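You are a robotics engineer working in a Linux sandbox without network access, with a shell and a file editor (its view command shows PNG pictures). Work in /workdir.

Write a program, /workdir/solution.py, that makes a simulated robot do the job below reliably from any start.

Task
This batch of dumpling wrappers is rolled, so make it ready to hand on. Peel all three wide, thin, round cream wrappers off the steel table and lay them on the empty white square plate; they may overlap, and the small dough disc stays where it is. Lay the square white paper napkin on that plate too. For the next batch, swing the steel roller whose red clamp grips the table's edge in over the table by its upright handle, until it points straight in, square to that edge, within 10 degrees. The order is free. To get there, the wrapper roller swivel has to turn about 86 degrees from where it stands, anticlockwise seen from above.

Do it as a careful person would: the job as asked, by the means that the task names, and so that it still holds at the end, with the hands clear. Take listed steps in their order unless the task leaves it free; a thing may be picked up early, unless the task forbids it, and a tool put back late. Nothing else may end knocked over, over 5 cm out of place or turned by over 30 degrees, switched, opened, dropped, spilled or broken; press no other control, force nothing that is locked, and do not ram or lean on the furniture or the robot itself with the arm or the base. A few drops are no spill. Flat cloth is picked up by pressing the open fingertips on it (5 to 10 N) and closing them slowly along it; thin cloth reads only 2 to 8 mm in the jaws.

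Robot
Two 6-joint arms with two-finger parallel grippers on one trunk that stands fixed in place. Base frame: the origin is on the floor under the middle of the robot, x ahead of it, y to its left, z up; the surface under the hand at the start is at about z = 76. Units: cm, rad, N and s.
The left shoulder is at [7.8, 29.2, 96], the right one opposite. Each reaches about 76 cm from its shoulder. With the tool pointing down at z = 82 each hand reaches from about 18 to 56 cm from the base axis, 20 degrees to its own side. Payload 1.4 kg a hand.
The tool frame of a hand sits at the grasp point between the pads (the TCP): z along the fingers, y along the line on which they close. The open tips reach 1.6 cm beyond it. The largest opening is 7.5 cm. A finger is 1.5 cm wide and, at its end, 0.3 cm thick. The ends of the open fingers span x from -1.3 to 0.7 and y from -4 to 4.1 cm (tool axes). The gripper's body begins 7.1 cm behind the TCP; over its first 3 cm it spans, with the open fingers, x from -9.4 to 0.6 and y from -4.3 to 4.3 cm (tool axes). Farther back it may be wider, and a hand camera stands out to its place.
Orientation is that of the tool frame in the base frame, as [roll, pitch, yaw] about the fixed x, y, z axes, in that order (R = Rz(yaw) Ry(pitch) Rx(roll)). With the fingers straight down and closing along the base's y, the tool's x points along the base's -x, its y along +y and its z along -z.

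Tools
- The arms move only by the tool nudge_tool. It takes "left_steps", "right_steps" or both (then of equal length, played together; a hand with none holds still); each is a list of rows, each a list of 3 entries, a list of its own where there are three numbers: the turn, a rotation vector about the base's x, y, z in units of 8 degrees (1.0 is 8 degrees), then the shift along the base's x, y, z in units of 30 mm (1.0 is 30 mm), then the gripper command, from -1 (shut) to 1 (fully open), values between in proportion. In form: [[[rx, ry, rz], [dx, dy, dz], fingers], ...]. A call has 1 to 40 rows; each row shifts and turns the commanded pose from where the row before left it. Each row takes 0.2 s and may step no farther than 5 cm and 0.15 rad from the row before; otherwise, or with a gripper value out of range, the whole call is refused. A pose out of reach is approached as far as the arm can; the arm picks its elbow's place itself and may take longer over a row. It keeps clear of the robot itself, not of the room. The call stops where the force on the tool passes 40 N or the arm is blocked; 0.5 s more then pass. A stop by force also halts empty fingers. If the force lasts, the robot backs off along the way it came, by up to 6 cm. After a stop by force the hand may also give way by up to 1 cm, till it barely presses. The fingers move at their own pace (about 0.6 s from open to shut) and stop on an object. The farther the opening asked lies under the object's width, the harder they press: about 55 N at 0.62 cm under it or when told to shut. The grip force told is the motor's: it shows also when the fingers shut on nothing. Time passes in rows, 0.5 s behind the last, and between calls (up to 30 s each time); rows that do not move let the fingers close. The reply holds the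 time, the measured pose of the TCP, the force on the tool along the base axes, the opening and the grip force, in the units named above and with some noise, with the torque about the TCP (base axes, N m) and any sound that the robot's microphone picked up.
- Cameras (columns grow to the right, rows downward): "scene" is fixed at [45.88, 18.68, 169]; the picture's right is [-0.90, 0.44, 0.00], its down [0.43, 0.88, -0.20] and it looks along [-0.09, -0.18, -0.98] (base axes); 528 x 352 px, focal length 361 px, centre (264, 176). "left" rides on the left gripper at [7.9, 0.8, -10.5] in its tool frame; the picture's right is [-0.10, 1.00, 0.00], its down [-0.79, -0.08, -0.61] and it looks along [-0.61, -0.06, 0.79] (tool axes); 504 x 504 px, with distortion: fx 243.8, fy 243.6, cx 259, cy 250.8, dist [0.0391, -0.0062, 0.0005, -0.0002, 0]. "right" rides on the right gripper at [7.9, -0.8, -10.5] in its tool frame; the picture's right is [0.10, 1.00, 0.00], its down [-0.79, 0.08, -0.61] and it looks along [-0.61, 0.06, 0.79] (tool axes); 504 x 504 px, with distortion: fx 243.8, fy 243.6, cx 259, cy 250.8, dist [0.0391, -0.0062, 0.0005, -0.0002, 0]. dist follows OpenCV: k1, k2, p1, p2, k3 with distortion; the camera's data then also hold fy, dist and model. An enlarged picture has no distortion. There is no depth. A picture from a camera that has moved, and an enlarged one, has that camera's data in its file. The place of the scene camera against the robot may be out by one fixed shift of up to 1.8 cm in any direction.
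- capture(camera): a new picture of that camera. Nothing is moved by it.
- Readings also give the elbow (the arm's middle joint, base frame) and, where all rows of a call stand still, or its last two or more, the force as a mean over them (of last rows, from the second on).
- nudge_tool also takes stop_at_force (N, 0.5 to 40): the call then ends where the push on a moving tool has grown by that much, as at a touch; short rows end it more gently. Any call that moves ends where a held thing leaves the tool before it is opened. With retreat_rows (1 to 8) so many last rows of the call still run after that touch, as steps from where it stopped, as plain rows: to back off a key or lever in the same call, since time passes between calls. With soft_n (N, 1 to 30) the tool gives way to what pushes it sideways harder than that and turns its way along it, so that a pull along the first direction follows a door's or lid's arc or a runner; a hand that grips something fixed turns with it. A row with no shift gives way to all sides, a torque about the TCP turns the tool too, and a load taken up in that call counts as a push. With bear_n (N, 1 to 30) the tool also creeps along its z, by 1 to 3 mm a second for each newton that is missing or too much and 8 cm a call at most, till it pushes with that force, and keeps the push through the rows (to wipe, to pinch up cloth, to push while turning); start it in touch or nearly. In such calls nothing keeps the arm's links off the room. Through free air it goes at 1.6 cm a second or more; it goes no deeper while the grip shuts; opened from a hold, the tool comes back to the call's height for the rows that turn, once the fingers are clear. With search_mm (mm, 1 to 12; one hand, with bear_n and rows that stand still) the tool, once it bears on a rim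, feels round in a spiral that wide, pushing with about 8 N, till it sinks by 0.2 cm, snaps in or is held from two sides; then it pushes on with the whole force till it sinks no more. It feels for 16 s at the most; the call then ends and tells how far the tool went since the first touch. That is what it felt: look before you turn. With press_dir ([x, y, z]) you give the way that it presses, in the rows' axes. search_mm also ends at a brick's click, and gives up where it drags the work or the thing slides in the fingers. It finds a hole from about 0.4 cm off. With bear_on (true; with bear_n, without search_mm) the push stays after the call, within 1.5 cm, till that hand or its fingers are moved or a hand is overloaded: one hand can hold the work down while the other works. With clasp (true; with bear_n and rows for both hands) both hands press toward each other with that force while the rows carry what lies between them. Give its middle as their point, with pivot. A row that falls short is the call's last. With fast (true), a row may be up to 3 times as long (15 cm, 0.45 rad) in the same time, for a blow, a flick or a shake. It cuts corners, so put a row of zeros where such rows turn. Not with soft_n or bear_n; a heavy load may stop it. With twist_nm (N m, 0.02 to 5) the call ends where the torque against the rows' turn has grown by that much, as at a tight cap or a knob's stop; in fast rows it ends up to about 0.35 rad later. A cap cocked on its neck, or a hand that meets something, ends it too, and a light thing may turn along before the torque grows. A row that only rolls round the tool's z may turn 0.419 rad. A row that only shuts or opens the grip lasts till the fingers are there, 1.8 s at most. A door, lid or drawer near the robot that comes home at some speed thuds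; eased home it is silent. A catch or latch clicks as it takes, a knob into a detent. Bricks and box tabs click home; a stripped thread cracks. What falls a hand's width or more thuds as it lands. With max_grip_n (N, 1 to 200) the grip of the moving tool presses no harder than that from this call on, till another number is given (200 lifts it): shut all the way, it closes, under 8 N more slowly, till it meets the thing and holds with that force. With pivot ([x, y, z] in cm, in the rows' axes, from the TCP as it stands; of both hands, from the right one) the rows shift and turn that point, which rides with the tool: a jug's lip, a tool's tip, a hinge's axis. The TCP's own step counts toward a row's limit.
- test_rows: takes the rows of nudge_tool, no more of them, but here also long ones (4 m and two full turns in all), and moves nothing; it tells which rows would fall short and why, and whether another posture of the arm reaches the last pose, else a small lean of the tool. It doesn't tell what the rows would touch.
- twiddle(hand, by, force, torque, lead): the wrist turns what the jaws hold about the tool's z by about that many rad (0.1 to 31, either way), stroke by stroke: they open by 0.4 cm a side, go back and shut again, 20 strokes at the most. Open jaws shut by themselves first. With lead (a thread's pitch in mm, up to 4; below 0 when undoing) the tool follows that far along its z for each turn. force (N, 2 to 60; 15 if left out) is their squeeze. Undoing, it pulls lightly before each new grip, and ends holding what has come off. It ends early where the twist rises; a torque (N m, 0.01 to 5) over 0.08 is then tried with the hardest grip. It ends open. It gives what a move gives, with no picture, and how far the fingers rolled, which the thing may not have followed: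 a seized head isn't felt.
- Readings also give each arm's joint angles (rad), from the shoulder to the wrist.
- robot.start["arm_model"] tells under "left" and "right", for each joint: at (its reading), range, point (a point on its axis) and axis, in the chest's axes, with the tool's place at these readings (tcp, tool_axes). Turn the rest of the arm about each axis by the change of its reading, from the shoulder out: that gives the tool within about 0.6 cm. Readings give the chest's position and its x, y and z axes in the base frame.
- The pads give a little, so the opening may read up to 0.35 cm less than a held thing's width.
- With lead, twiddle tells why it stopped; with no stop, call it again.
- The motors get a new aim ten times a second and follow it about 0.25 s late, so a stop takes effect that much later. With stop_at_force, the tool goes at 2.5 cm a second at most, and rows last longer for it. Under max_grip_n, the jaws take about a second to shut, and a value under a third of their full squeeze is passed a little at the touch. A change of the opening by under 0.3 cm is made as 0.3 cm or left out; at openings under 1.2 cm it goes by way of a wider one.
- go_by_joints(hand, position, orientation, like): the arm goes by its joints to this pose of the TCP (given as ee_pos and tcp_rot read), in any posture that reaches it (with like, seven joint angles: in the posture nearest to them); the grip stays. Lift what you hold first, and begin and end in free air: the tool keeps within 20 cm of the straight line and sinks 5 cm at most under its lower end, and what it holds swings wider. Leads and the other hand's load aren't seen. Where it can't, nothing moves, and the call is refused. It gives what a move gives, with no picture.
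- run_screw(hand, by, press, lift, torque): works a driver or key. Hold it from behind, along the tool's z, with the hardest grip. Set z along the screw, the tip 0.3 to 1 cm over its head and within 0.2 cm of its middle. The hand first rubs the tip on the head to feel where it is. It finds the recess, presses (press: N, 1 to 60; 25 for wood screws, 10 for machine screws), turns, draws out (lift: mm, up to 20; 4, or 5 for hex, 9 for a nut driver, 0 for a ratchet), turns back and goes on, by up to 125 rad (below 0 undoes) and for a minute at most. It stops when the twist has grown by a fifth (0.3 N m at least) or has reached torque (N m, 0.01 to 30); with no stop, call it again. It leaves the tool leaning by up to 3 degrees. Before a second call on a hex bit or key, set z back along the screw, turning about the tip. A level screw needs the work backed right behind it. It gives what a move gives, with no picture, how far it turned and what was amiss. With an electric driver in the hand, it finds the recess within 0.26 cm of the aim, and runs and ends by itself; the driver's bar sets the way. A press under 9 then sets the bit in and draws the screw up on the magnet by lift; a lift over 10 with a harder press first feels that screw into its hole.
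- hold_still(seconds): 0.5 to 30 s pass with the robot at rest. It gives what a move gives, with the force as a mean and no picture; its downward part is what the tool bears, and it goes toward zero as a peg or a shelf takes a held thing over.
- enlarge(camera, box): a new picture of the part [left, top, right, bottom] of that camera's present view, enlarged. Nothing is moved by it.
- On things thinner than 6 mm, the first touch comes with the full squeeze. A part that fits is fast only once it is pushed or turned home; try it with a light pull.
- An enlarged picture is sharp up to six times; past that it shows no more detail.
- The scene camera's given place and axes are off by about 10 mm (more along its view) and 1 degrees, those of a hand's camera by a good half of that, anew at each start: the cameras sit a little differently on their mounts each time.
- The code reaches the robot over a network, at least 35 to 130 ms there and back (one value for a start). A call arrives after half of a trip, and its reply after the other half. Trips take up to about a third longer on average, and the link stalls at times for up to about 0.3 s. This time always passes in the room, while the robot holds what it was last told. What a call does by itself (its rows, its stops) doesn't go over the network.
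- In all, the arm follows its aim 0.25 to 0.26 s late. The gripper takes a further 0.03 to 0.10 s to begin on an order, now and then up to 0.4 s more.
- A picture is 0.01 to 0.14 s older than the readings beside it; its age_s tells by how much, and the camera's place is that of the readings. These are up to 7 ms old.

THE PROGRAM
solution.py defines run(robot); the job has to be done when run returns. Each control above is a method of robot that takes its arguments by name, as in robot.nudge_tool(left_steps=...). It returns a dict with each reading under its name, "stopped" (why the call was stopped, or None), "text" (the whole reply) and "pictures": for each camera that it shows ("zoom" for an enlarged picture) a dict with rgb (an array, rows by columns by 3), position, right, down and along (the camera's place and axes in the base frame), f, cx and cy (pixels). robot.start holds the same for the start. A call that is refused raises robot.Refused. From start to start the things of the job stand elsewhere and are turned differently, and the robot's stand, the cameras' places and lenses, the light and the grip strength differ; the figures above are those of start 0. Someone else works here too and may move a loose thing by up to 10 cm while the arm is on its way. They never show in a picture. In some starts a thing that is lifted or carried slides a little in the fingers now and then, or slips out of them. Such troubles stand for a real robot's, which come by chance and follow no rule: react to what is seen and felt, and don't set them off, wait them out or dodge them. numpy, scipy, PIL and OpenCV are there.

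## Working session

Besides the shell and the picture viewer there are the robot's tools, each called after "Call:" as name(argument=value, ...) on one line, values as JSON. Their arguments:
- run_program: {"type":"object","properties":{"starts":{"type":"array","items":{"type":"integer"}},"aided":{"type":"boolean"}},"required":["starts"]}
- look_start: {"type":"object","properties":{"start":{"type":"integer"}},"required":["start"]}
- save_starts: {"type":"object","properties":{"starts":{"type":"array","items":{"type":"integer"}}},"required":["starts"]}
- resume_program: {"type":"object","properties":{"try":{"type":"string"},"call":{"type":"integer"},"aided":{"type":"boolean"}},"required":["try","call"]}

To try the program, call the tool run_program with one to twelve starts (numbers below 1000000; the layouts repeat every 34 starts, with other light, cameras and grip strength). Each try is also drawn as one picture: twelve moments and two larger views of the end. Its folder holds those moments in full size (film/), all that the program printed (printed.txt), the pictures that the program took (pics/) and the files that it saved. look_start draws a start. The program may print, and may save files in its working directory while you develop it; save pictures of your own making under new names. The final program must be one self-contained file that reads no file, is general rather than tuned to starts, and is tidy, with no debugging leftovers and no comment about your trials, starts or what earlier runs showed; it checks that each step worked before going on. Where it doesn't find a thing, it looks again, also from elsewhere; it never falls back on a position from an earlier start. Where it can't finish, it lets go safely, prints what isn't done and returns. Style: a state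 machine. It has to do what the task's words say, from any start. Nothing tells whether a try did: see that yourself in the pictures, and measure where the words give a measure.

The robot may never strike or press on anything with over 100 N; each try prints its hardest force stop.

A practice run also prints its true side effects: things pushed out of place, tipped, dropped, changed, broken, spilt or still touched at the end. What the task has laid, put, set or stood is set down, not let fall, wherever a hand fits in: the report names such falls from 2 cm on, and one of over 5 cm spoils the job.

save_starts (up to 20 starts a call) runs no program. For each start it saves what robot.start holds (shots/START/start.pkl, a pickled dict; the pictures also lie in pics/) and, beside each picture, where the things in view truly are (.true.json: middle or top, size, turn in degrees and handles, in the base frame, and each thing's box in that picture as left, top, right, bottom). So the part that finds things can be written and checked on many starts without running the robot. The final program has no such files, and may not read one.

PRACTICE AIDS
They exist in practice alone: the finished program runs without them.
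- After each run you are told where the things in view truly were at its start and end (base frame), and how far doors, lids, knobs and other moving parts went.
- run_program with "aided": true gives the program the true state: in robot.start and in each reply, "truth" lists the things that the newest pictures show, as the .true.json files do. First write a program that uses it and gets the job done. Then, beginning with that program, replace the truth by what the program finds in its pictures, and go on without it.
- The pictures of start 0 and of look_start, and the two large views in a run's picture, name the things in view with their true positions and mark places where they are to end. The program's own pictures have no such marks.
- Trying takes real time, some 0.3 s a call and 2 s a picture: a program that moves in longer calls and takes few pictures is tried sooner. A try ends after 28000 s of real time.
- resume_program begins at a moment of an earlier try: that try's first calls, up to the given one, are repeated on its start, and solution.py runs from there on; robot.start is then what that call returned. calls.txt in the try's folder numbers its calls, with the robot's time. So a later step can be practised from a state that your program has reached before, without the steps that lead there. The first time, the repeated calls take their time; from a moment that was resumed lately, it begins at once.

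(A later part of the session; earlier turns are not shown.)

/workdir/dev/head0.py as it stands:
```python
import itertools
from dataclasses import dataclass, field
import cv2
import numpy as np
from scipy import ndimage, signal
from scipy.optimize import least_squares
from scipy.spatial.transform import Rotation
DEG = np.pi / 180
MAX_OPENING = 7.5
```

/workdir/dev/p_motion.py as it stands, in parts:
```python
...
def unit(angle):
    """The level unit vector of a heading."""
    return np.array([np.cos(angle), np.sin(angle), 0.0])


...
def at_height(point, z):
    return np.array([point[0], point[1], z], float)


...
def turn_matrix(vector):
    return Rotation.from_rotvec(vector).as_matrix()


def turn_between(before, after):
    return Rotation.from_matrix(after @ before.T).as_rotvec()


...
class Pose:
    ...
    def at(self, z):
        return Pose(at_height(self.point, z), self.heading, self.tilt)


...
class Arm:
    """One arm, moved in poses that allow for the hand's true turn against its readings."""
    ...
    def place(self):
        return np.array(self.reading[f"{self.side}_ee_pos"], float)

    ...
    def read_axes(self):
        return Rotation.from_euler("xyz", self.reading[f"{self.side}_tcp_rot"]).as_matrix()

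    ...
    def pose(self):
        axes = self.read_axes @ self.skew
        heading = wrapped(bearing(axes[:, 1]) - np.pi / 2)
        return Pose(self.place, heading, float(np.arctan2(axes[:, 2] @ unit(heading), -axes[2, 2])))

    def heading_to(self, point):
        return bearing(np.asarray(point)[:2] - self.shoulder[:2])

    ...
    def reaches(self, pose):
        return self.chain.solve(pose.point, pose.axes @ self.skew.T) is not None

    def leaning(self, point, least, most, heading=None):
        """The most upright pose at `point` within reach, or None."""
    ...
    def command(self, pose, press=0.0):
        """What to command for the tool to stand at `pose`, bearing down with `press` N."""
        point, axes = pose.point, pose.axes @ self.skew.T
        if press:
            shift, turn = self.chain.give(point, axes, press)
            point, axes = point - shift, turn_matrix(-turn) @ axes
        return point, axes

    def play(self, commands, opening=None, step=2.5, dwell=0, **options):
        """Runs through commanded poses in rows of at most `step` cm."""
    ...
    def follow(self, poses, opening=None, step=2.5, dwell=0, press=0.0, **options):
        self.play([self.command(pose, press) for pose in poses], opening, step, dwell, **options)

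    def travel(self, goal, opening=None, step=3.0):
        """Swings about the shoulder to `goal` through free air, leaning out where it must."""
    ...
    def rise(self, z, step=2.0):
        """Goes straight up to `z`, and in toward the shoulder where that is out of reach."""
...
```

```bash
cd /workdir/dev; cat e4.py; ls ../runs ../runs/006_start12 ../runs/006_start12/pics
```

```text
import pickle
LOG=[]
def say(*a): print(*a,file=open('out.txt','a'))
def things(robot,name,cam='scene'):
    r=robot.capture(camera=cam); return [t for t in r['truth'] if name in t['name']]
def brief(ts): return [(t['centre'],t.get('lies_open'),t.get('top_z')) for t in ts]
def st(A,tag): say(tag,A.reading['t'],A.place,'tilt %.1f'%(A.pose.tilt/DEG),'F',A.reading[A.side+'_force'],'w',A.width,A.reading[A.side+'_grasp_force'])
def pinch(robot,A,c,d,L,w,F,dest,name,drag,zf):
    c=np.array(c); u=unit(A.heading_to(c)); g=A.leaning(at_height(c-d*u,77.5),16*DEG,46*DEG)
    say('====',name,c,'d',d,'w',w,'F',F,'drag',drag,'zf',zf,'tilt',g.tilt/DEG)
    A.rise(86); A.travel(g.at(85).moved(-3*u),w); A.follow([g.at(80)]); st(A,'above')
    A.follow([g.at(77.7)],step=0.6); A.follow([g],step=0.5,press=F,dwell=1); st(A,'pressed')
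    A.ease_fingers(0.7); A.play([],0,dwell=3); st(A,'shut')
    A.follow([g.at(77.7)],step=0.8); top=78+L+1
    A.follow([g.at(top).moved(-2*u)],step=0.8); st(A,'lift'); say(brief(things(robot,name,'left')))
    u=unit(A.heading_to(dest)); pf=at_height(dest-d*u,zf)
    e=A.leaning(at_height(pf+drag*u,top),16*DEG,46*DEG); A.travel(e,step=2); robot.capture(camera='left')
    f=Pose(pf,e.heading,e.tilt)
    A.follow([e.at(zf+0.75*L),f],step=0.6,dwell=1); st(A,'laid'); robot.capture(camera='left')
    A.ease_fingers(w); A.follow([f.moved([0,0,3]),f.moved(-2*u+[0,0,9])],step=1); 
    ts=things(robot,name,'left'); t=min(ts,key=lambda t:apart(t['centre'],dest)); say('RESULT',np.round(np.array(t['centre'])-dest,1),t['lies_open'],t['top_z']); print(name[:4],d,w,F,drag,zf,'->',np.round(np.array(t['centre'])-dest,1)[:2],t['lies_open'])
def run(robot):
    L=Arm(robot,'left'); R=Arm(robot,'right'); T=robot.start['truth']
    W=sorted([t['centre'] for t in T if 'dumpling' in t['name']]); N=[t['centre'] for t in T if 'napkin' in t['name']][0]
    P=np.array([t['centre'] for t in T if 'plate' in t['name']][0])
    R.rise(98); R.travel(R.out(-20*DEG,22,100,10*DEG))
    k=int(abs(P[1]*10))%2
    pinch(robot,L,W[0],2,6,2.5,6,P+[-2,2,0],'dumpling',4 if k else 2,79.3)
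    pinch(robot,L,W[1],1.5,5.5,2.5 if k else 3.2,4,P+[2,2,0],'dumpling',4,79.3)
    pinch(robot,L,W[2],2,6,3.2,5,P+[2,-2,0],'dumpling',5,80 if k else 79.3)
    pinch(robot,L,N,3.5,8,3,6,P+[-1,-1,0],'napkin',5,79.8)
    piv=np.array([t['pivot'] for t in T if 'swivel' in t['name']][0]); a0=bearing([t['axis'] for t in T if t['name']=='wrapper roller'][0])
    L.rise(95)
    if piv[1]>5: A=L
    else: A=R; L.travel(L.out(20*DEG,25,98,10*DEG))
    arc=lambda off,tilt:[Pose(at_height(piv+27.2*unit(a),83),a+off,tilt) for a in a0+np.linspace(0,86,30)*DEG]
    for tilt,off in itertools.product((40,45,50,55),(0,10,-10,20,-20,30,-30)):
        path=arc(off*DEG,tilt*DEG)
        if all(A.reaches(p) for p in path[::3]+path[-1:]): break
    say('roller',tilt,off); g=path[0]
    A.travel(g.moved(-7*unit(g.heading)+[0,0,12]),7.5); robot.capture(camera=A.side)
    A.follow([g.moved(-6*unit(g.heading)+[0,0,3])]); robot.capture(camera=A.side)
    A.follow([g],step=1); robot.capture(camera=A.side); st(A,'at')
    A.play([],0,dwell=5,max_grip_n=25); st(A,'grip'); robot.capture(camera=A.side)
    for i in range(0,30,6): A.follow(path[i:i+6],step=1); st(A,'arc'); say('   err',(A.place-A.aim[0]).round(1))
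    robot.capture(camera=A.side); A.ease_fingers(7.5,1); g=path[-1]
    A.follow([g.moved(-6*unit(g.heading)+[0,0,4])],step=1); robot.capture(camera=A.side); A.rise(97); robot.capture(camera=A.side)
../runs:
003_start0
004_start2
005_start12
005_start2
005_start20
005_start23
005_start27
005_start31
006_start12
006_start2
006_start27

../runs/006_start12:
calls.txt
film
film.png
out.txt
pics
printed.txt
solution.py

../runs/006_start12/pics:
000_left.json
000_left.png
000_right.json
000_right.png
000_scene.json
000_scene.png
014_left.json
014_left.png
017_left.json
017_left.png
019_left.json
019_left.png
023_left.json
023_left.png
035_left.json
035_left.png
038_left.json
038_left.png
040_left.json
040_left.png
044_left.json
044_left.png
056_left.json
056_left.png
059_left.json
059_left.png
061_left.json
061_left.png
065_left.json
065_left.png
077_left.json
077_left.png
079_left.json
079_left.png
082_left.json
082_left.png
085_left.json
085_left.png
090_right.json
090_right.png
093_right.json
093_right.png
095_right.json
095_right.png
097_right.json
097_right.png
105_right.json
105_right.png
109_right.json
109_right.png
111_right.json
111_right.png
```

```bash
cd /workdir/runs; cat 006_start12/out.txt | cut -c1-200; cat ../dev/mont.py; python3 ../dev/mont.py 4 380 006_start12/pics/0{14,17,19,23,35,38,40,44,77,79,82,85}_left.png
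```

```text
==== dumpling [42.  31.  76.1] d 2 w 2.5 F 6 drag 4 zf 79.3 tilt 16.0
above 6.7 [39.67 30.94 80.01] tilt 15.9 F [-4.1, 0.0, 0.6] w 2.53 0.1
pressed 9.6 [40.18 30.94 77.92] tilt 16.6 F [-1.1, 0.6, 8.8] w 2.52 0.1
shut 18.0 [40.26 30.82 77.9 ] tilt 16.7 F [-1.2, 0.2, 8.6] w 0.0 19.8
lift 21.7 [37.63 30.72 84.5 ] tilt 15.1 F [0.7, -0.1, -2.9] w 0.0 19.7
[([54.0, 31.0, 76.1], 1.0, 76.1), ([41.9, 32.0, 76.1], 1.0, 76.1), ([60.0, 19.0, 76.1], 1.0, 76.1)]
laid 27.7 [34.61 18.35 79.14] tilt 15.4 F [2.4, -1.1, -0.7] w 0.0 19.4
RESULT [ 5.3 14.5 -0.9] 1.0 76.1
==== dumpling [54.  31.  76.1] d 1.5 w 2.5 F 4 drag 4 zf 79.3 tilt 16.0
above 35.8 [52.27 30.81 80.18] tilt 16.1 F [-9.1, -0.6, 0.9] w 2.52 0.1
pressed 38.7 [52.74 30.91 77.97] tilt 16.7 F [0.9, 0.1, 5.8] w 2.52 0.0
shut 46.9 [52.73 30.84 77.93] tilt 16.7 F [-1.5, -0.5, 5.9] w 0.0 29.6
lift 50.4 [50.58 30.89 83.92] tilt 15.6 F [5.8, 0.0, -1.5] w 0.0 29.6
[([53.9, 32.0, 76.1], 1.0, 76.1), ([41.9, 32.0, 76.1], 1.0, 76.1), ([60.0, 19.0, 76.1], 1.0, 76.1)]
laid 56.4 [39.14 18.15 79.07] tilt 15.5 F [3.6, -1.5, -1.2] w 0.0 29.7
RESULT [ 1.3 14.5 -0.9] 1.0 76.1
==== dumpling [60.  19.  76.1] d 2 w 3.2 F 5 drag 5 zf 80 tilt 16.0
above 64.5 [58.04 19.45 80.45] tilt 16.7 F [-13.8, 1.9, 1.2] w 3.21 0.1
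pressed 67.8 [58.16 19.4  77.97] tilt 16.4 F [2.9, -0.5, 6.7] w 3.19 0.0
shut 76.4 [58.18 19.3  77.93] tilt 16.6 F [-0.7, 0.4, 5.8] w 0.0 25.5
lift 80.3 [56.01 19.74 84.22] tilt 15.7 F [5.5, -1.2, -0.9] w 0.0 25.2
[([53.9, 32.0, 76.1], 1.0, 76.1), ([41.9, 32.0, 76.1], 1.0, 76.1), ([60.1, 19.9, 76.1], 1.0, 76.1)]
laid 86.1 [38.64 14.46 79.75] tilt 15.2 F [2.9, -1.0, -1.2] w 0.0 24.8
RESULT [ 1.3 18.5 -0.9] 1.0 76.1
==== napkin [60.   2.  76.1] d 3.5 w 3 F 6 drag 5 zf 79.8 tilt 20.0
above 95.0 [56.39  4.16 79.17] tilt 18.7 F [0.6, 0.7, -0.3] w 2.9 0.0
pressed 98.7 [56.96  3.74 78.03] tilt 20.6 F [5.2, -2.9, 7.7] w 2.9 0.0
shut 102.1 [57.01  3.53 77.97] tilt 20.7 F [-5.6, 3.3, 6.7] w 0.16 44.0
lift 106.6 [54.75  4.68 85.87] tilt 19.2 F [3.8, -2.4, -1.4] w 0.16 44.0
[([57.7, 3.7, 82.4], 0.77, 84.7)]
laid 113.7 [34.28 16.13 79.56] tilt 15.7 F [2.1, -2.6, -0.8] w 0.16 43.6
RESULT [0.3 0.4 0.1] 0.98 78.1
roller 40 0
at 129.9 [ 35.8  -38.55  83.38] tilt 40.3 F [2.1, 2.1, 1.6] w 7.5 0.1
grip 133.5 [ 33.95 -38.73  83.17] tilt 40.1 F [2.8, 1.5, 3.7] w 3.19 22.7
arc 136.3 [ 40.11 -37.61  82.99] tilt 40.1 F [-3.2, 0.3, 2.8] w 3.1 20.7
   err [-2.3 -0.6 -0. ]
arc 139.3 [ 47.69 -34.12  82.82] tilt 39.9 F [-6.8, -3.1, 0.2] w 3.08 22.4
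   err [-2.  -1.4 -0.2]
arc 142.2 [ 53.83 -28.59  82.72] tilt 40.2 F [-4.3, -3.8, -0.4] w 3.08 22.6
   err [-1.5 -2.1 -0.3]
arc 145.2 [ 58.1  -21.35  82.64] tilt 40.2 F [-3.2, -3.6, 0.0] w 3.08 22.5
   err [-0.7 -2.5 -0.4]
arc 148.3 [ 60.01 -12.66  82.59] tilt 40.3 F [-9.9, -4.9, 0.3] w 3.08 22.2
   err [ 0.2 -2.2 -0.4]
import sys,cv2,numpy as np,glob,os
def mont(files,out,cols=4,size=378):
    ims=[]
    for f in files:
        im=cv2.imread(f) if isinstance(f,str) else f[1]; h,w=im.shape[:2]; k=size/max(h,w); im=cv2.resize(im,(int(w*k),int(h*k)),interpolation=cv2.INTER_AREA)
        c=np.zeros((size,size,3),np.uint8); c[:im.shape[0],:im.shape[1]]=im
        cv2.putText(c,(f.split('/')[-3][-10:]+' '+os.path.basename(f)[:-4]) if isinstance(f,str) else f[0],(3,14),0,0.45,(0,255,255),1); ims.append(c)
    while len(ims)%cols: ims.append(np.zeros_like(ims[0]))
    cv2.imwrite(out,np.vstack([np.hstack(ims[i:i+cols]) for i in range(0,len(ims),cols)]))
if __name__=='__main__': mont(sys.argv[3:],'/workdir/dev/v.png',int(sys.argv[1]),int(sys.argv[2]))
```

```bash
cd /workdir/runs; cat 006_start27/out.txt | cut -c1-160 | head -40; cat 006_start2/out.txt | cut -c1-160 | head -34
```

```text
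==== dumpling [14.8 51.6 76.1] d 2 w 2.5 F 6 drag 2 zf 79.3 tilt 16.0
above 9.8 [15.42 46.76 87.67] tilt 13.3 F [1.2, 3.4, 1.8] w 2.52 0.1
pressed 11.6 [15.4  46.74 87.65] tilt 13.3 F [0.7, 1.0, 0.8] w 2.52 0.1
shut 15.3 [15.38 46.67 87.59] tilt 13.3 F [0.2, 2.1, 1.4] w 0.0 40.0
lift 19.0 [14.86 45.56 95.15] tilt 14.8 F [-0.2, 1.4, -1.2] w 0.0 39.9
[([23.3, 60.1, 76.1], 1.0, 76.1), ([14.8, 51.6, 76.1], 1.0, 76.1), ([36.1, 55.9, 76.1], 1.0, 76.1)]
laid 25.1 [25.33 34.51 88.23] tilt 15.6 F [-0.9, -0.6, 1.1] w 0.0 40.1
RESULT [-9.8 16.2 -0.9] 1.0 76.1
==== dumpling [23.3 60.1 76.1] d 1.5 w 3.2 F 4 drag 4 zf 79.3 tilt 16.0
above 36.4 [22.3  58.58 79.86] tilt 15.5 F [-2.5, -6.2, 1.8] w 3.23 0.0
pressed 39.4 [22.68 59.2  77.87] tilt 16.3 F [-0.3, 0.5, 8.3] w 3.23 0.0
shut 48.6 [22.88 59.44 77.89] tilt 17.0 F [-0.5, -2.3, 7.9] w 0.0 23.6
lift 52.1 [21.48 56.8  83.63] tilt 14.9 F [0.2, 0.6, -2.1] w 0.0 23.6
[([23.0, 59.8, 76.1], 1.0, 76.1), ([14.8, 51.6, 76.1], 1.0, 76.1), ([36.1, 55.9, 76.1], 1.0, 76.1)]
laid 59.0 [27.13 35.23 79.1 ] tilt 15.9 F [1.1, 0.6, -0.2] w 0.0 23.5
RESULT [-13.8  16.2  -0.9] 1.0 76.1
==== dumpling [36.1 55.9 76.1] d 2 w 3.2 F 5 drag 5 zf 79.3 tilt 16.0
above 68.3 [34.45 54.37 79.68] tilt 15.8 F [-2.1, -3.1, 1.4] w 3.2 0.0
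pressed 71.4 [34.85 54.86 77.75] tilt 16.5 F [-1.4, -1.9, 8.6] w 3.2 0.0
shut 75.8 [35.   55.06 77.76] tilt 17.0 F [-1.4, -1.3, 8.4] w 0.24 40.0
lift 79.8 [32.93 53.15 83.99] tilt 14.6 F [0.1, 0.5, -2.6] w 0.22 39.4
[([23.0, 59.8, 76.1], 1.0, 76.1), ([14.8, 51.6, 76.1], 1.0, 76.1), ([33.4, 54.0, 81.0], 0.58, 83.0)]
laid 87.0 [26.45 31.35 78.87] tilt 15.3 F [1.9, 1.4, -1.4] w 0.22 39.3
RESULT [-0.9 -0.2  0. ] 1.0 77.8
==== napkin [48.1 43.9 76.1] d 3.5 w 3 F 6 drag 5 zf 79.8 tilt 16.0
above 98.2 [44.27 42.7  79.78] tilt 15.4 F [-5.2, -1.7, 1.0] w 2.94 0.1
pressed 101.6 [44.82 42.92 77.58] tilt 15.9 F [-3.9, -0.7, 7.6] w 2.92 0.0
shut 111.8 [45.12 42.93 77.56] tilt 16.5 F [-1.2, -0.3, 9.2] w 0.19 13.6
lift 116.1 [42.59 42.14 85.78] tilt 14.7 F [-1.4, -0.8, -2.1] w 0.19 12.9
[([44.7, 43.1, 83.9], 0.75, 86.2)]
laid 122.9 [23.31 32.25 80.79] tilt 15.5 F [2.2, 0.3, 0.1] w 0.19 13.0
RESULT [-0.1  0.6  0.6] 0.78 79.1
roller 40 0
at 136.5 [59.32 -2.26 83.6 ] tilt 39.8 F [-1.1, 0.8, 0.1] w 7.5 0.1
grip 140.1 [58.77 -3.06 83.55] tilt 39.8 F [4.1, -0.6, 1.2] w 3.11 23.7
arc 143.1 [62.44  2.27 83.49] tilt 40.1 F [2.2, -0.2, 1.0] w 3.08 21.9
   err [-0.7 -1.4  0.5]
arc 146.2 [65.27 10.17 83.34] tilt 39.9 F [-3.7, -0.4, 1.0] w 3.08 21.2
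   err [-0.1 -1.6  0.3]
arc 149.2 [65.45 18.88 83.36] tilt 40.6 F [8.3, -2.0, 0.7] w 3.06 21.5
==== dumpling [52.  31.  76.1] d 2 w 2.5 F 6 drag 4 zf 79.3 tilt 16.0
above 6.3 [49.77 30.98 80.31] tilt 16.0 F [-6.5, -0.3, 0.0] w 2.48 0.0
pressed 9.5 [49.93 31.04 77.65] tilt 15.9 F [0.5, -0.5, 6.4] w 2.48 0.0
shut 13.6 [49.92 30.96 77.67] tilt 16.0 F [-1.0, 0.0, 5.8] w 0.19 49.6
lift 17.6 [47.95 30.97 84.36] tilt 15.6 F [2.7, 0.1, -1.9] w 0.19 49.6
[([64.0, 31.0, 76.1], 1.0, 76.1), ([49.8, 30.9, 81.4], 0.34, 83.7), ([70.0, 19.0, 76.1], 1.0, 76.1)]
laid 23.8 [45.73 17.64 78.91] tilt 15.5 F [4.6, -1.2, 0.0] w 0.19 48.9
RESULT [0.1 0.2 0.2] 0.74 77.9
==== dumpling [64.  31.  76.1] d 1.5 w 2.5 F 4 drag 4 zf 79.3 tilt 20.0
above 32.2 [62.59 31.02 80.64] tilt 20.6 F [-11.2, 0.1, -0.4] w 2.48 0.0
pressed 35.3 [62.51 31.03 77.75] tilt 20.1 F [-4.6, 0.5, 3.7] w 2.48 0.0
shut 39.5 [62.63 31.04 77.77] tilt 20.4 F [-0.7, 0.1, 4.8] w 0.19 58.8
lift 43.2 [60.51 31.   83.87] tilt 19.6 F [11.1, 0.4, 0.2] w 0.19 59.1
[([61.7, 30.7, 81.0], 0.41, 83.7), ([47.8, 17.1, 77.2], 0.74, 77.9), ([70.0, 19.0, 76.1], 1.0, 76.1)]
laid 49.1 [50.17 17.47 78.96] tilt 15.3 F [4.9, -1.2, -0.5] w 0.19 59.0
RESULT [-0.3  0.7  0.4] 0.73 78.9
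==== dumpling [70.  19.  76.1] d 2 w 3.2 F 5 drag 5 zf 80 tilt 33.99999999999999
above 67.5 [68.26 19.17 80.95] tilt 34.8 F [-5.6, -0.1, 2.2] w 3.19 0.1
pressed 71.3 [68.27 19.23 77.66] tilt 34.5 F [-3.5, 1.0, 4.8] w 3.19 0.1
shut 76.3 [68.68 19.23 77.65] tilt 35.6 F [3.0, -0.9, 4.6] w 0.25 48.1
lift 80.6 [66.05 19.76 84.08] tilt 33.3 F [-6.1, 1.2, -1.2] w 0.25 48.8
[([51.4, 17.6, 77.4], 0.73, 78.9), ([47.0, 17.2, 77.2], 0.74, 78.1), ([67.7, 19.0, 81.7], 0.37, 83.6)]
laid 86.5 [49.78 13.89 79.62] tilt 15.2 F [4.3, -0.7, -1.3] w 0.25 48.5
RESULT [-0.8  0.   0.5] 0.64 79.5
==== napkin [70.   2.  76.1] d 3.5 w 3 F 6 drag 5 zf 79.8 tilt 41.99999999999999
above 95.5 [67.12  3.82 81.23] tilt 43.2 F [1.6, -0.6, -0.8] w 2.94 0.1
pressed 99.8 [67.12  3.55 77.57] tilt 42.6 F [-1.5, 1.2, 5.6] w 2.94 0.1
shut 104.0 [67.23  3.54 77.52] tilt 42.9 F [-0.5, 0.5, 5.0] w 0.15 44.0
lift 109.1 [64.93  4.5  86.  ] tilt 41.2 F [3.1, -1.2, -1.4] w 0.15 44.1
[([67.4, 3.2, 84.7], 0.75, 86.2)]
laid 116.0 [45.38 15.23 79.44] tilt 15.2 F [4.5, -1.8, -1.4] w 0.15 43.9
RESULT [-1.3  0.1  1.6] 0.76 80.6
roller 45 10
at 132.2 [ 45.83 -38.59  83.54] tilt 45.4 F [0.6, 0.5, 1.8] w 7.5 0.1
```

View /workdir/dev/v.png

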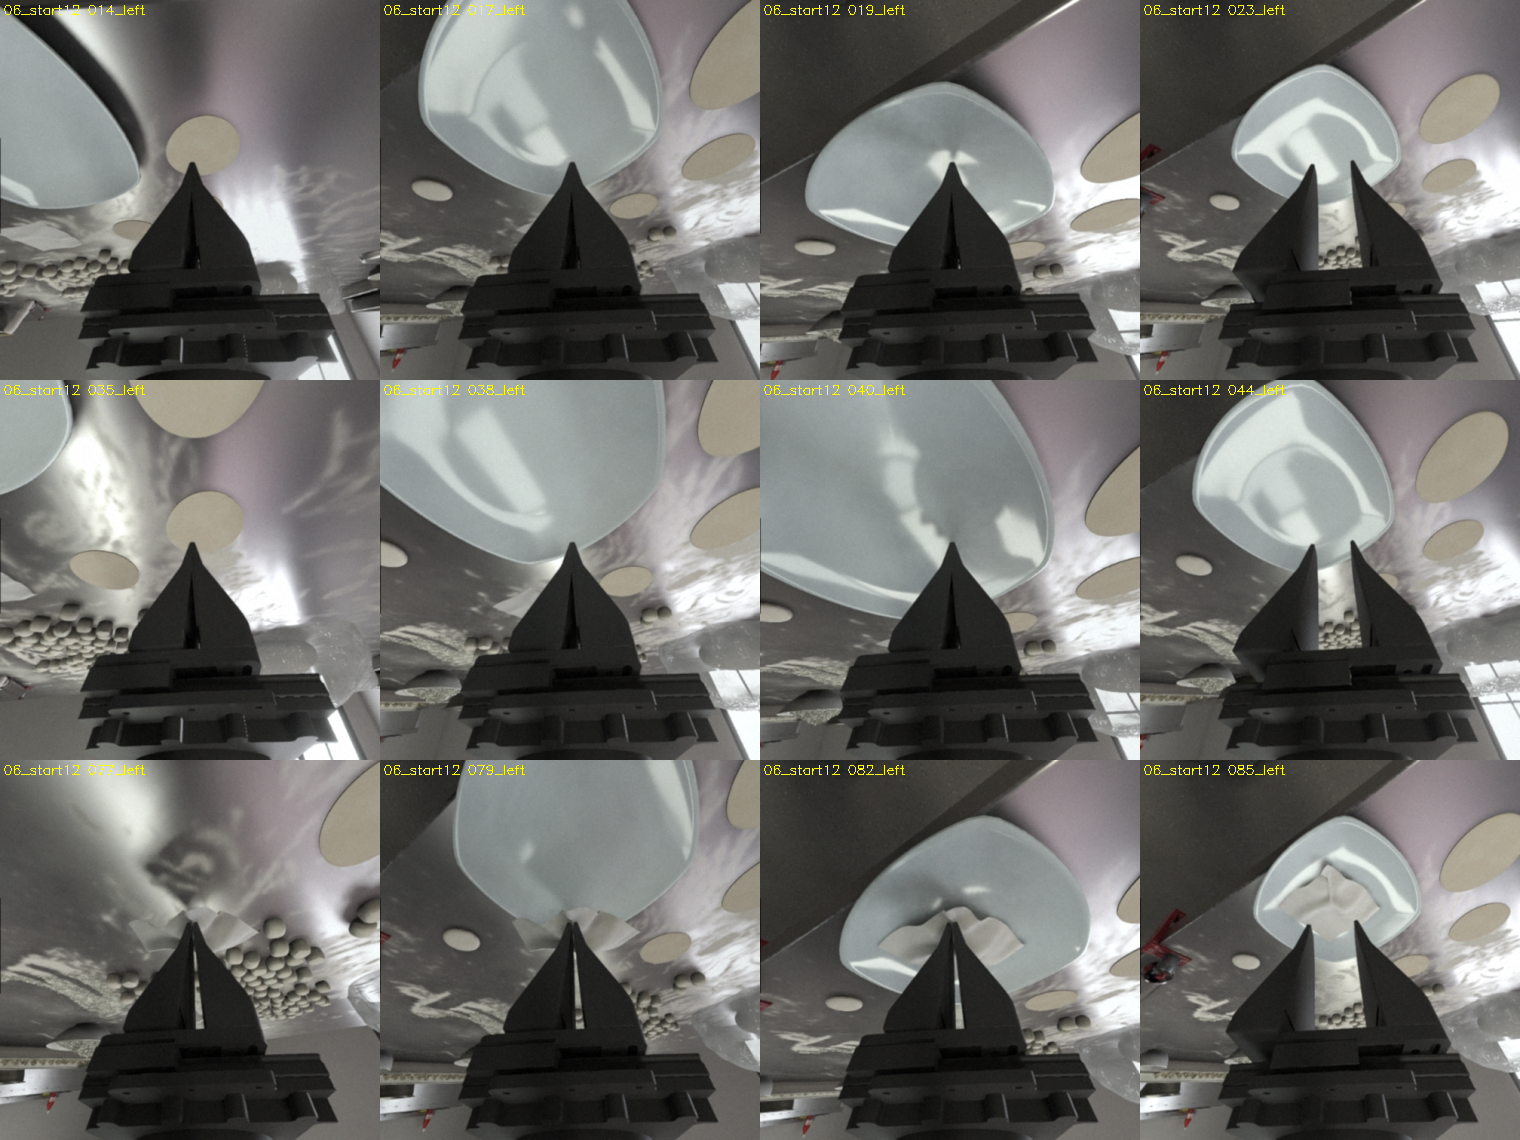

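```bash
cd /workdir/runs; cat 006_start27/calls.txt | cut -c1-260 | head -24; cat 006_start12/calls.txt | cut -c1-260 | head -16
```

```text
1 1.2 s nudge_tool
2 5.0 s nudge_tool
3 8.1 s nudge_tool
4 8.9 s nudge_tool
5 9.8 s nudge_tool
6 10.6 s nudge_tool
7 11.6 s nudge_tool
8 14.0 s nudge_tool
9 15.3 s nudge_tool
10 16.4 s nudge_tool
11 19.0 s nudge_tool
12 19.1 s capture
13 22.4 s nudge_tool
14 24.1 s nudge_tool
15 24.2 s capture
16 25.1 s nudge_tool
17 25.2 s capture
18 27.7 s nudge_tool
19 30.3 s nudge_tool
20 30.4 s capture
21 33.5 s nudge_tool
22 35.1 s nudge_tool
23 36.4 s nudge_tool
24 38.0 s nudge_tool
1 0.8 s nudge_tool
2 3.0 s nudge_tool
3 5.5 s nudge_tool
4 6.7 s nudge_tool
5 8.1 s nudge_tool
6 9.6 s nudge_tool
7 12.1 s nudge_tool
8 18.0 s nudge_tool
9 19.2 s nudge_tool
10 21.7 s nudge_tool
11 21.8 s capture
12 24.1 s nudge_tool
13 24.1 s capture
14 27.7 s nudge_tool
15 27.8 s capture
16 29.9 s nudge_tool
```

```bash
cd /workdir/runs; ls 006_start2/pics | grep left.png | tr '\n' ' '; python3 ../dev/mont.py 4 380 $(ls 006_start2/pics/*left.png | sed -n 2,17p)
```

```text
000_left.png 013_left.png 015_left.png 018_left.png 021_left.png 033_left.png 036_left.png 038_left.png 042_left.png 054_left.png 056_left.png 059_left.png 063_left.png 074_left.png 077_left.png 079_left.png 083_left.png 
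```

View /workdir/dev/v.png

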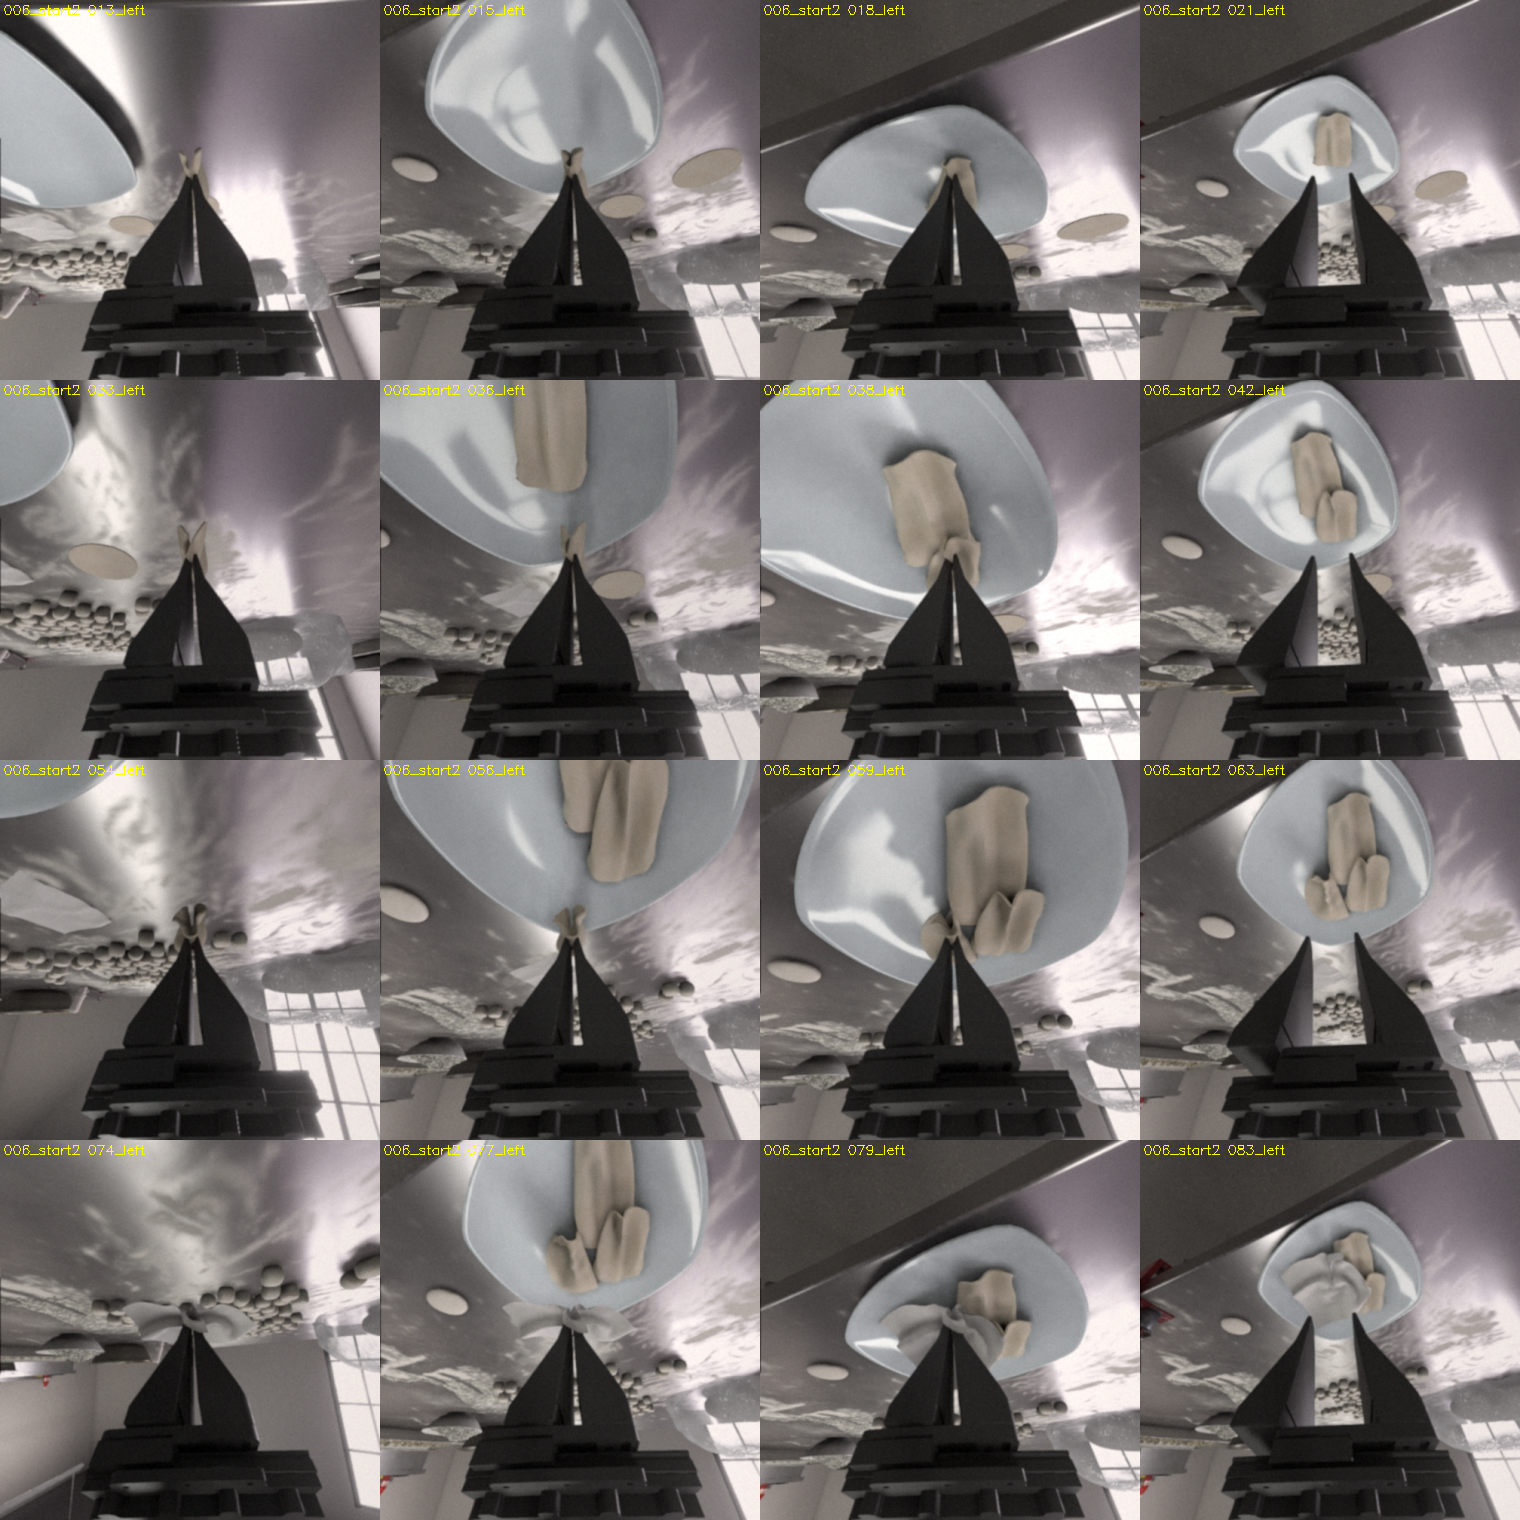

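```bash
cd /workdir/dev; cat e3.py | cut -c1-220
cat > e5.py <<'EOF'
def say(*a): print(*a,file=open('out.txt','a'))
def things(robot,name,cam='scene'):
    r=robot.capture(camera=cam); return [t for t in r['truth'] if name in t['name']]
def roll(A): return np.arcsin(A.read_axes[2,1])/DEG
def st(A,tag): say(tag,A.reading['t'],A.place,'tilt %.1f roll %.2f'%(A.pose.tilt/DEG,roll(A)),'F',A.reading[A.side+'_force'],'M',A.reading[A.side+'_moment'],'w',A.width)
def rolled(A,g,r,F):
    p,ax=A.command(g,F); return p,turn_matrix(unit(g.heading)*r*DEG)@ax
def level(A,g,F):
    out=[]
    for r in (0,2,4,6,4,2,0,-2,-4,-6,-4,-2,0):
        A.play([rolled(A,g,r,F)],dwell=1); st(A,'  r%d'%r); out.append((r,roll(A),A.place[2]))
    return out
def run(robot):
    L=Arm(robot,'left'); R=Arm(robot,'right'); T=robot.start['truth']; A=L
    W=sorted([t['centre'] for t in T if 'dumpling' in t['name']])
    P=np.array([t['centre'] for t in T if 'plate' in t['name']][0])
    R.rise(98); R.travel(R.out(-20*DEG,22,100,10*DEG))
    if W[0][0]<20:
        for tilt in (-10,0,16):
          for span in (14,18,22):
            g=L.out(L.heading_to(W[0]),span,77.5,tilt*DEG); m=L.out(L.heading_to(W[0]),30,90,0)
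            rows=[[(turn_between(a,b)/(8*DEG)).tolist(),((q-p)/3).tolist(),1] for (p,a),(q,b) in ((L.aim,L.command(m)),(L.command(m),L.command(g)))]
            r=robot.test_rows(left_steps=rows); say(tilt,span,L.reaches(g),r['text'][:400],[k for k in r])
        W=W[::-1]
    for c,F,tilt in ((W[0],8,2),(W[1],12,16)):
        c=np.array(c); u=unit(A.heading_to(c)); g=A.leaning(at_height(c,77.5),tilt*DEG,46*DEG); say('====',c,F,g.tilt/DEG)
        A.rise(86); A.travel(g.at(85),6); A.follow([g.at(80)]); st(A,'above')
        A.follow([g.at(77.7)],step=0.6); A.follow([g],step=0.5,press=F,dwell=1); st(A,'pressed'); robot.capture(camera='left')
        level(A,g,F)
        A.follow([g.at(77.7)],step=0.8); A.rise(84); say([t['centre'] for t in things(robot,'dumpling','left')])
EOF
cat head0.py p_motion.py e5.py > ../solution.py
```

```text
def run(robot):
    L=Arm(robot,'left'); Rr=Arm(robot,'right'); T=robot.start['truth']; d=np.radians
    L.move([L.cp[0],L.cp[1],max(98,L.cp[2])]); Rr.move([Rr.cp[0],Rr.cp[1],max(98,Rr.cp[2])])
    Rr.move(polar('right',d(-20),22,100),tool_R(d(-20),d(10)),step=4)
    L.move(polar('left',d(10),20,100),tool_R(d(10),d(15)),step=4)
    r=cap(robot,'scene','scene'); pic=r['pictures']['scene']
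    N=np.array([t['centre'] for t in T if 'napkin' in t['name']][0]); P=np.array([t['centre'] for t in T if 'plate' in t['name']][0])
    v=(N+P)/2-pic['position']; u=np.array([v@pic['right'],v@pic['down']])/(v@pic['along'])*pic['f']+[pic['cx'],pic['cy']]
    u=np.clip(u,[110,90],[418,262]).astype(int).tolist()
    z=robot.enlarge(camera='scene',box=[u[0]-110,u[1]-90,u[0]+110,u[1]+90]); LOG.append(dict(tag='zoom',cam='zoom',pic=z['pictures']['zoom'],r={}))
    for hd in (50,10,-30):
        L.move(polar('left',d(hd),38,103),tool_R(d(hd),d(20)),step=4,settle=1); cap(robot,'left','survey')
    for t in T:
        if 'dumpling' in t['name'] or 'napkin' in t['name'] or 'plate' in t['name']:
            hd,r=to_polar('left',t['centre']); th=float(np.interp(r,[45,55,70],[0,5,28]))
            z=92 if 'plate' in t['name'] else 88
            back=(z-76+10.5*np.cos(d(th))-7.9*np.sin(d(th)))*np.tan(d(th+17))-(7.9*np.cos(d(th))+10.5*np.sin(d(th)))
            rr=min(r-back,np.interp(th,[0,10,20,30],[44,49,53.5,58]))
            L.move(polar('left',hd,rr,z),tool_R(hd,d(th)),step=4,settle=1); cap(robot,'left','close '+t['name'])
    piv=[t['pivot'] for t in T if 'swivel' in t['name']][0]; ax=[t['axis'] for t in T if t['name']=='wrapper roller'][0]
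    H=np.array(piv)+27.2*np.array(ax)
    L.move([L.cp[0],L.cp[1],98]); 
    if piv[1]>5: A=L
    else: A=Rr; L.move(polar('left',d(10),20,100),tool_R(d(10),d(15)),step=4)
    hd,r=to_polar(A.hand,(H+piv)/2)
    A.move(polar(A.hand,hd,min(r-3,40),103),tool_R(hd,d(10)),step=4,settle=1); cap(robot,A.hand,'roller')
    hd,r=to_polar(A.hand,H)
    A.move(polar(A.hand,hd,r-7,92),tool_R(hd,d(30)),step=4,settle=1); cap(robot,A.hand,'handle')
    A.move(A.cp,g=-1,settle=5,tag='shut'); cap(robot,A.hand,'shut')
    dump(robot)
```

Call:
run_program(starts=[12,27,20], aided=true)

```text
start 12: the program ran to its end; ended at 49 s after 45 calls; force stops 0; side effects: none; picture: runs/007_start12/film.png
truly, at the start (base frame, cm): finished dumpling wrapper middle [54.0, 31.0, 76.1], its own corners [[51.2, 33.9, 76.1], [51.2, 28.3, 76.1], [56.9, 28.0, 76.1], [56.8, 33.7, 76.1]], 100% lying open; plate of wrappers middle [38.6, 15.5, 77.0], turned 13.0 degrees; finished dumpling wrapper middle [42.0, 31.0, 76.1], its own corners [[39.1, 33.9, 76.1], [39.2, 28.2, 76.1], [45.0, 28.0, 76.1], [44.9, 33.9, 76.1]], 100% lying open; finished dumpling wrapper middle [60.0, 19.0, 76.1], its own corners [[57.2, 22.0, 76.1], [56.9, 16.1, 76.1], [63.1, 16.5, 76.1], [63.0, 21.8, 76.1]], 100% lying open; paper napkin middle [60.0, 2.0, 76.1], its own corners [[53.9, 5.5, 76.0], [55.9, -3.7, 76.0], [65.5, -1.9, 76.0], [63.7, 7.4, 76.1]], 100% lying open; wrapper roller swivel middle [32.6, -12.1, 78.1], turned to 0.0 degrees (shut 0.0, open 360.0); wrapper roller middle [34.0, -25.6, 78.0], turned to 0.0 degrees (shut 0.0, open 360.0); dough disc middle [40.0, -4.0, 76.5]; wrapper roller handle middle [35.8, -38.0, 81.7], turned to -0.0 degrees (shut 0.0, open 30.0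); dough piece middle [65.2, -17.9, 77.2]; dough piece middle [66.5, -15.3, 77.3]; dough piece middle [67.9, 9.9, 77.2]; dough piece middle [71.1, 3.1, 77.2]; dough piece middle [69.9, -11.8, 77.2]; dough piece middle [70.8, -16.7, 77.1]; dough piece middle [72.2, -22.4, 77.2]
truly, at the end (base frame, cm): finished dumpling wrapper middle [54.0, 31.0, 76.1], its own corners [[51.2, 33.9, 76.1], [51.2, 28.3, 76.1], [56.9, 28.0, 76.1], [56.8, 33.7, 76.1]], 100% lying open; plate of wrappers middle [38.6, 15.5, 77.0], turned 13.0 degrees; finished dumpling wrapper middle [41.9, 30.9, 76.1], its own corners [[39.0, 33.9, 76.1], [39.1, 28.1, 76.1], [44.9, 27.9, 76.1], [44.8, 33.7, 76.1]], 100% lying open; finished dumpling wrapper middle [60.0, 19.0, 76.1], its own corners [[57.2, 22.0, 76.1], [56.9, 16.1, 76.1], [63.1, 16.5, 76.1], [63.0, 21.8, 76.1]], 100% lying open; paper napkin middle [60.0, 2.0, 76.1], its own corners [[53.9, 5.5, 76.0], [55.9, -3.7, 76.0], [65.5, -1.9, 76.0], [63.7, 7.4, 76.1]], 100% lying open; wrapper roller swivel middle [32.6, -12.1, 78.1], turned to 0.0 degrees (shut 0.0, open 360.0); wrapper roller handle middle [35.8, -38.0, 81.7], turned to -0.0 degrees (shut 0.0, open 30.0); dough piece middle [73.3, 23.7, 77.2]; dough piece middle [67.9, 9.9, 77.2]; wrapper roller middle [34.0, -25.6, 78.0], turned to 0.0 degrees (shut 0.0, open 360.0); dough piece middle [73.2, 9.6, 77.2]; dough piece middle [71.1, 3.1, 77.2]; dough piece middle [74.1, 4.9, 77.2]; dough piece middle [77.6, 8.0, 77.1]; dough piece middle [77.1, 5.2, 77.3]; dough piece middle [81.7, 8.5, 77.1]
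truly, parts that move: wrapper roller swivel turns from 0 (shut) to 360 (open) degrees: 0 at the start, 0 to 0 on the way, 0 at the end; wrapper roller turns from 0 (shut) to 360 (open) degrees: 0 at the start, 0 to 0 on the way, 0 at the end; wrapper roller handle turns from 0 (shut) to 30 (open) degrees: -0 at the start, -0 to -0 on the way, -0 at the end

start 27: the program ran to its end; ended at 55 s after 54 calls; force stops 0; side effects: none; picture: runs/007_start27/film.png
truly, at the start (base frame, cm): finished dumpling wrapper middle [23.3, 60.1, 76.1], its own corners [[19.3, 60.2, 76.1], [23.3, 56.2, 76.1], [27.5, 60.0, 76.1], [23.4, 64.1, 76.1]], 100% lying open; plate of wrappers middle [26.6, 33.4, 77.0], turned 139.0 degrees; finished dumpling wrapper middle [14.8, 51.6, 76.1], its own corners [[10.7, 51.6, 76.1], [14.8, 47.7, 76.1], [19.1, 51.6, 76.1], [14.8, 55.7, 76.1]], 100% lying open; finished dumpling wrapper middle [36.1, 55.9, 76.1], its own corners [[32.0, 56.0, 76.1], [35.9, 51.7, 76.1], [40.0, 56.3, 76.1], [36.2, 60.0, 76.1]], 100% lying open; paper napkin middle [48.1, 43.9, 76.1], its own corners [[41.3, 42.0, 76.0], [49.2, 36.9, 76.0], [54.7, 45.0, 76.0], [46.9, 50.3, 76.1]], 100% lying open; wrapper roller swivel middle [38.7, 14.5, 78.1], turned to 0.0 degrees (shut 0.0, open 360.0); wrapper roller middle [49.2, 6.0, 78.0], turned to 0.0 degrees (shut 0.0, open 360.0); dough disc middle [38.2, 25.4, 76.5]; wrapper roller handle middle [59.3, -1.5, 81.7], turned to -0.0 degrees (shut 0.0, open 30.0); dough piece middle [48.0, 55.0, 77.2]; dough piece middle [43.3, 65.7, 77.1]; dough piece middle [55.2, 52.4, 77.2]; dough piece middle [52.0, 58.5, 77.2]; dough piece middle [42.1, 68.6, 77.2]; dough piece middle [51.7, 61.8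, 77.3]; dough piece middle [45.9, 67.2, 77.2]
truly, at the end (base frame, cm): finished dumpling wrapper middle [23.4, 60.1, 76.1], its own corners [[19.3, 60.2, 76.1], [23.3, 56.3, 76.1], [27.5, 60.0, 76.1], [23.4, 64.1, 76.1]], 100% lying open; plate of wrappers middle [26.6, 33.4, 77.0], turned 139.0 degrees; finished dumpling wrapper middle [14.8, 51.6, 76.1], its own corners [[10.7, 51.6, 76.1], [14.8, 47.7, 76.1], [19.1, 51.6, 76.1], [14.8, 55.7, 76.1]], 100% lying open; finished dumpling wrapper middle [36.0, 55.8, 76.1], its own corners [[31.9, 55.9, 76.1], [35.9, 51.6, 76.1], [40.0, 56.3, 76.1], [36.1, 60.0, 76.1]], 100% lying open; paper napkin middle [48.1, 43.9, 76.1], its own corners [[41.3, 42.0, 76.0], [49.2, 36.9, 76.0], [54.7, 45.0, 76.0], [46.9, 50.3, 76.1]], 100% lying open; wrapper roller swivel middle [38.7, 14.5, 78.1], turned to 0.0 degrees (shut 0.0, open 360.0); dough piece middle [42.1, 68.6, 77.2]; dough piece middle [43.3, 65.7, 77.1]; dough piece middle [45.9, 67.2, 77.2]; dough piece middle [48.0, 55.0, 77.2]; dough piece middle [51.7, 61.8, 77.3]; dough piece middle [52.0, 58.5, 77.2]; dough piece middle [53.2, 65.8, 77.3]; dough piece middle [54.4, 62.9, 77.1]; dough piece middle [55.2, 52.4, 77.2]; dough piece middle [56.0, 55.8, 77.2]
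truly, parts that move: wrapper roller swivel turns from 0 (shut) to 360 (open) degrees: 0 at the start, 0 to 0 on the way, 0 at the end; wrapper roller turns from 0 (shut) to 360 (open) degrees: 0 at the start, 0 to 0 on the way, 0 at the end; wrapper roller handle turns from 0 (shut) to 30 (open) degrees: -0 at the start, -0 to -0 on the way, -0 at the end

start 20: the program ran to its end; ended at 52 s after 44 calls; force stops 0; side effects: none; picture: runs/007_start20/film.png
truly, at the start (base frame, cm): finished dumpling wrapper middle [59.0, 26.0, 76.1], its own corners [[56.2, 28.9, 76.1], [56.2, 23.3, 76.1], [61.9, 23.0, 76.1], [61.8, 28.7, 76.1]], 100% lying open; plate of wrappers middle [48.4, 10.8, 77.0], turned 6.0 degrees; finished dumpling wrapper middle [47.0, 26.0, 76.1], its own corners [[44.1, 28.9, 76.1], [44.2, 23.2, 76.1], [50.0, 23.0, 76.1], [49.9, 28.9, 76.1]], 100% lying open; finished dumpling wrapper middle [65.0, 14.0, 76.1], its own corners [[62.2, 17.0, 76.1], [61.9, 11.1, 76.1], [68.1, 11.5, 76.1], [68.0, 16.8, 76.1]], 100% lying open; paper napkin middle [65.0, -3.0, 76.1], its own corners [[58.9, 0.5, 76.0], [60.9, -8.7, 76.0], [70.5, -6.9, 76.0], [68.7, 2.4, 76.1]], 100% lying open; wrapper roller swivel middle [37.6, -17.1, 78.1], turned to 0.0 degrees (shut 0.0, open 360.0); wrapper roller middle [39.0, -30.6, 78.0], turned to 0.0 degrees (shut 0.0, open 360.0); wrapper roller handle middle [40.8, -43.0, 81.7], turned to -0.0 degrees (shut 0.0, open 30.0); dough disc middle [45.0, -9.0, 76.5]
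truly, at the end (base frame, cm): finished dumpling wrapper middle [59.2, 26.0, 76.1], its own corners [[56.3, 28.9, 76.1], [56.4, 23.3, 76.1], [62.0, 23.0, 76.1], [62.0, 28.8, 76.1]], 100% lying open; plate of wrappers middle [48.4, 10.8, 77.0], turned 6.0 degrees; finished dumpling wrapper middle [47.0, 25.9, 76.1], its own corners [[44.0, 28.9, 76.1], [44.2, 23.1, 76.1], [50.0, 23.0, 76.1], [49.8, 28.8, 76.1]], 100% lying open; finished dumpling wrapper middle [65.0, 14.0, 76.1], its own corners [[62.2, 17.0, 76.1], [61.9, 11.1, 76.1], [68.1, 11.5, 76.1], [68.0, 16.8, 76.1]], 100% lying open; paper napkin middle [65.0, -3.0, 76.1], its own corners [[58.9, 0.5, 76.0], [60.9, -8.7, 76.0], [70.5, -6.9, 76.0], [68.7, 2.4, 76.1]], 100% lying open; wrapper roller swivel middle [37.6, -17.1, 78.1], turned to 0.0 degrees (shut 0.0, open 360.0); dough piece middle [78.3, 18.7, 77.2]; wrapper roller handle middle [40.8, -43.0, 81.7], turned to -0.0 degrees (shut 0.0, open 30.0); wrapper roller middle [39.0, -30.6, 78.0], turned to 0.0 degrees (shut 0.0, open 360.0); dough piece middle [72.9, 4.9, 77.2]; dough piece middle [80.3, 7.1, 77.3]; dough piece middle [78.2, 4.6, 77.2]; dough piece middle [84.2, 8.9, 77.3]; dough piece middle [82.9, 6.0, 77.1]; dough piece middle [76.1, -1.9, 77.2]; dough piece middle [79.1, -0.1, 77.2]
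truly, parts that move: wrapper roller swivel turns from 0 (shut) to 360 (open) degrees: 0 at the start, 0 to 0 on the way, 0 at the end; wrapper roller turns from 0 (shut) to 360 (open) degrees: 0 at the start, 0 to 0 on the way, 0 at the end; wrapper roller handle turns from 0 (shut) to 30 (open) degrees: -0 at the start, -0 to -0 on the way, -0 at the end
```

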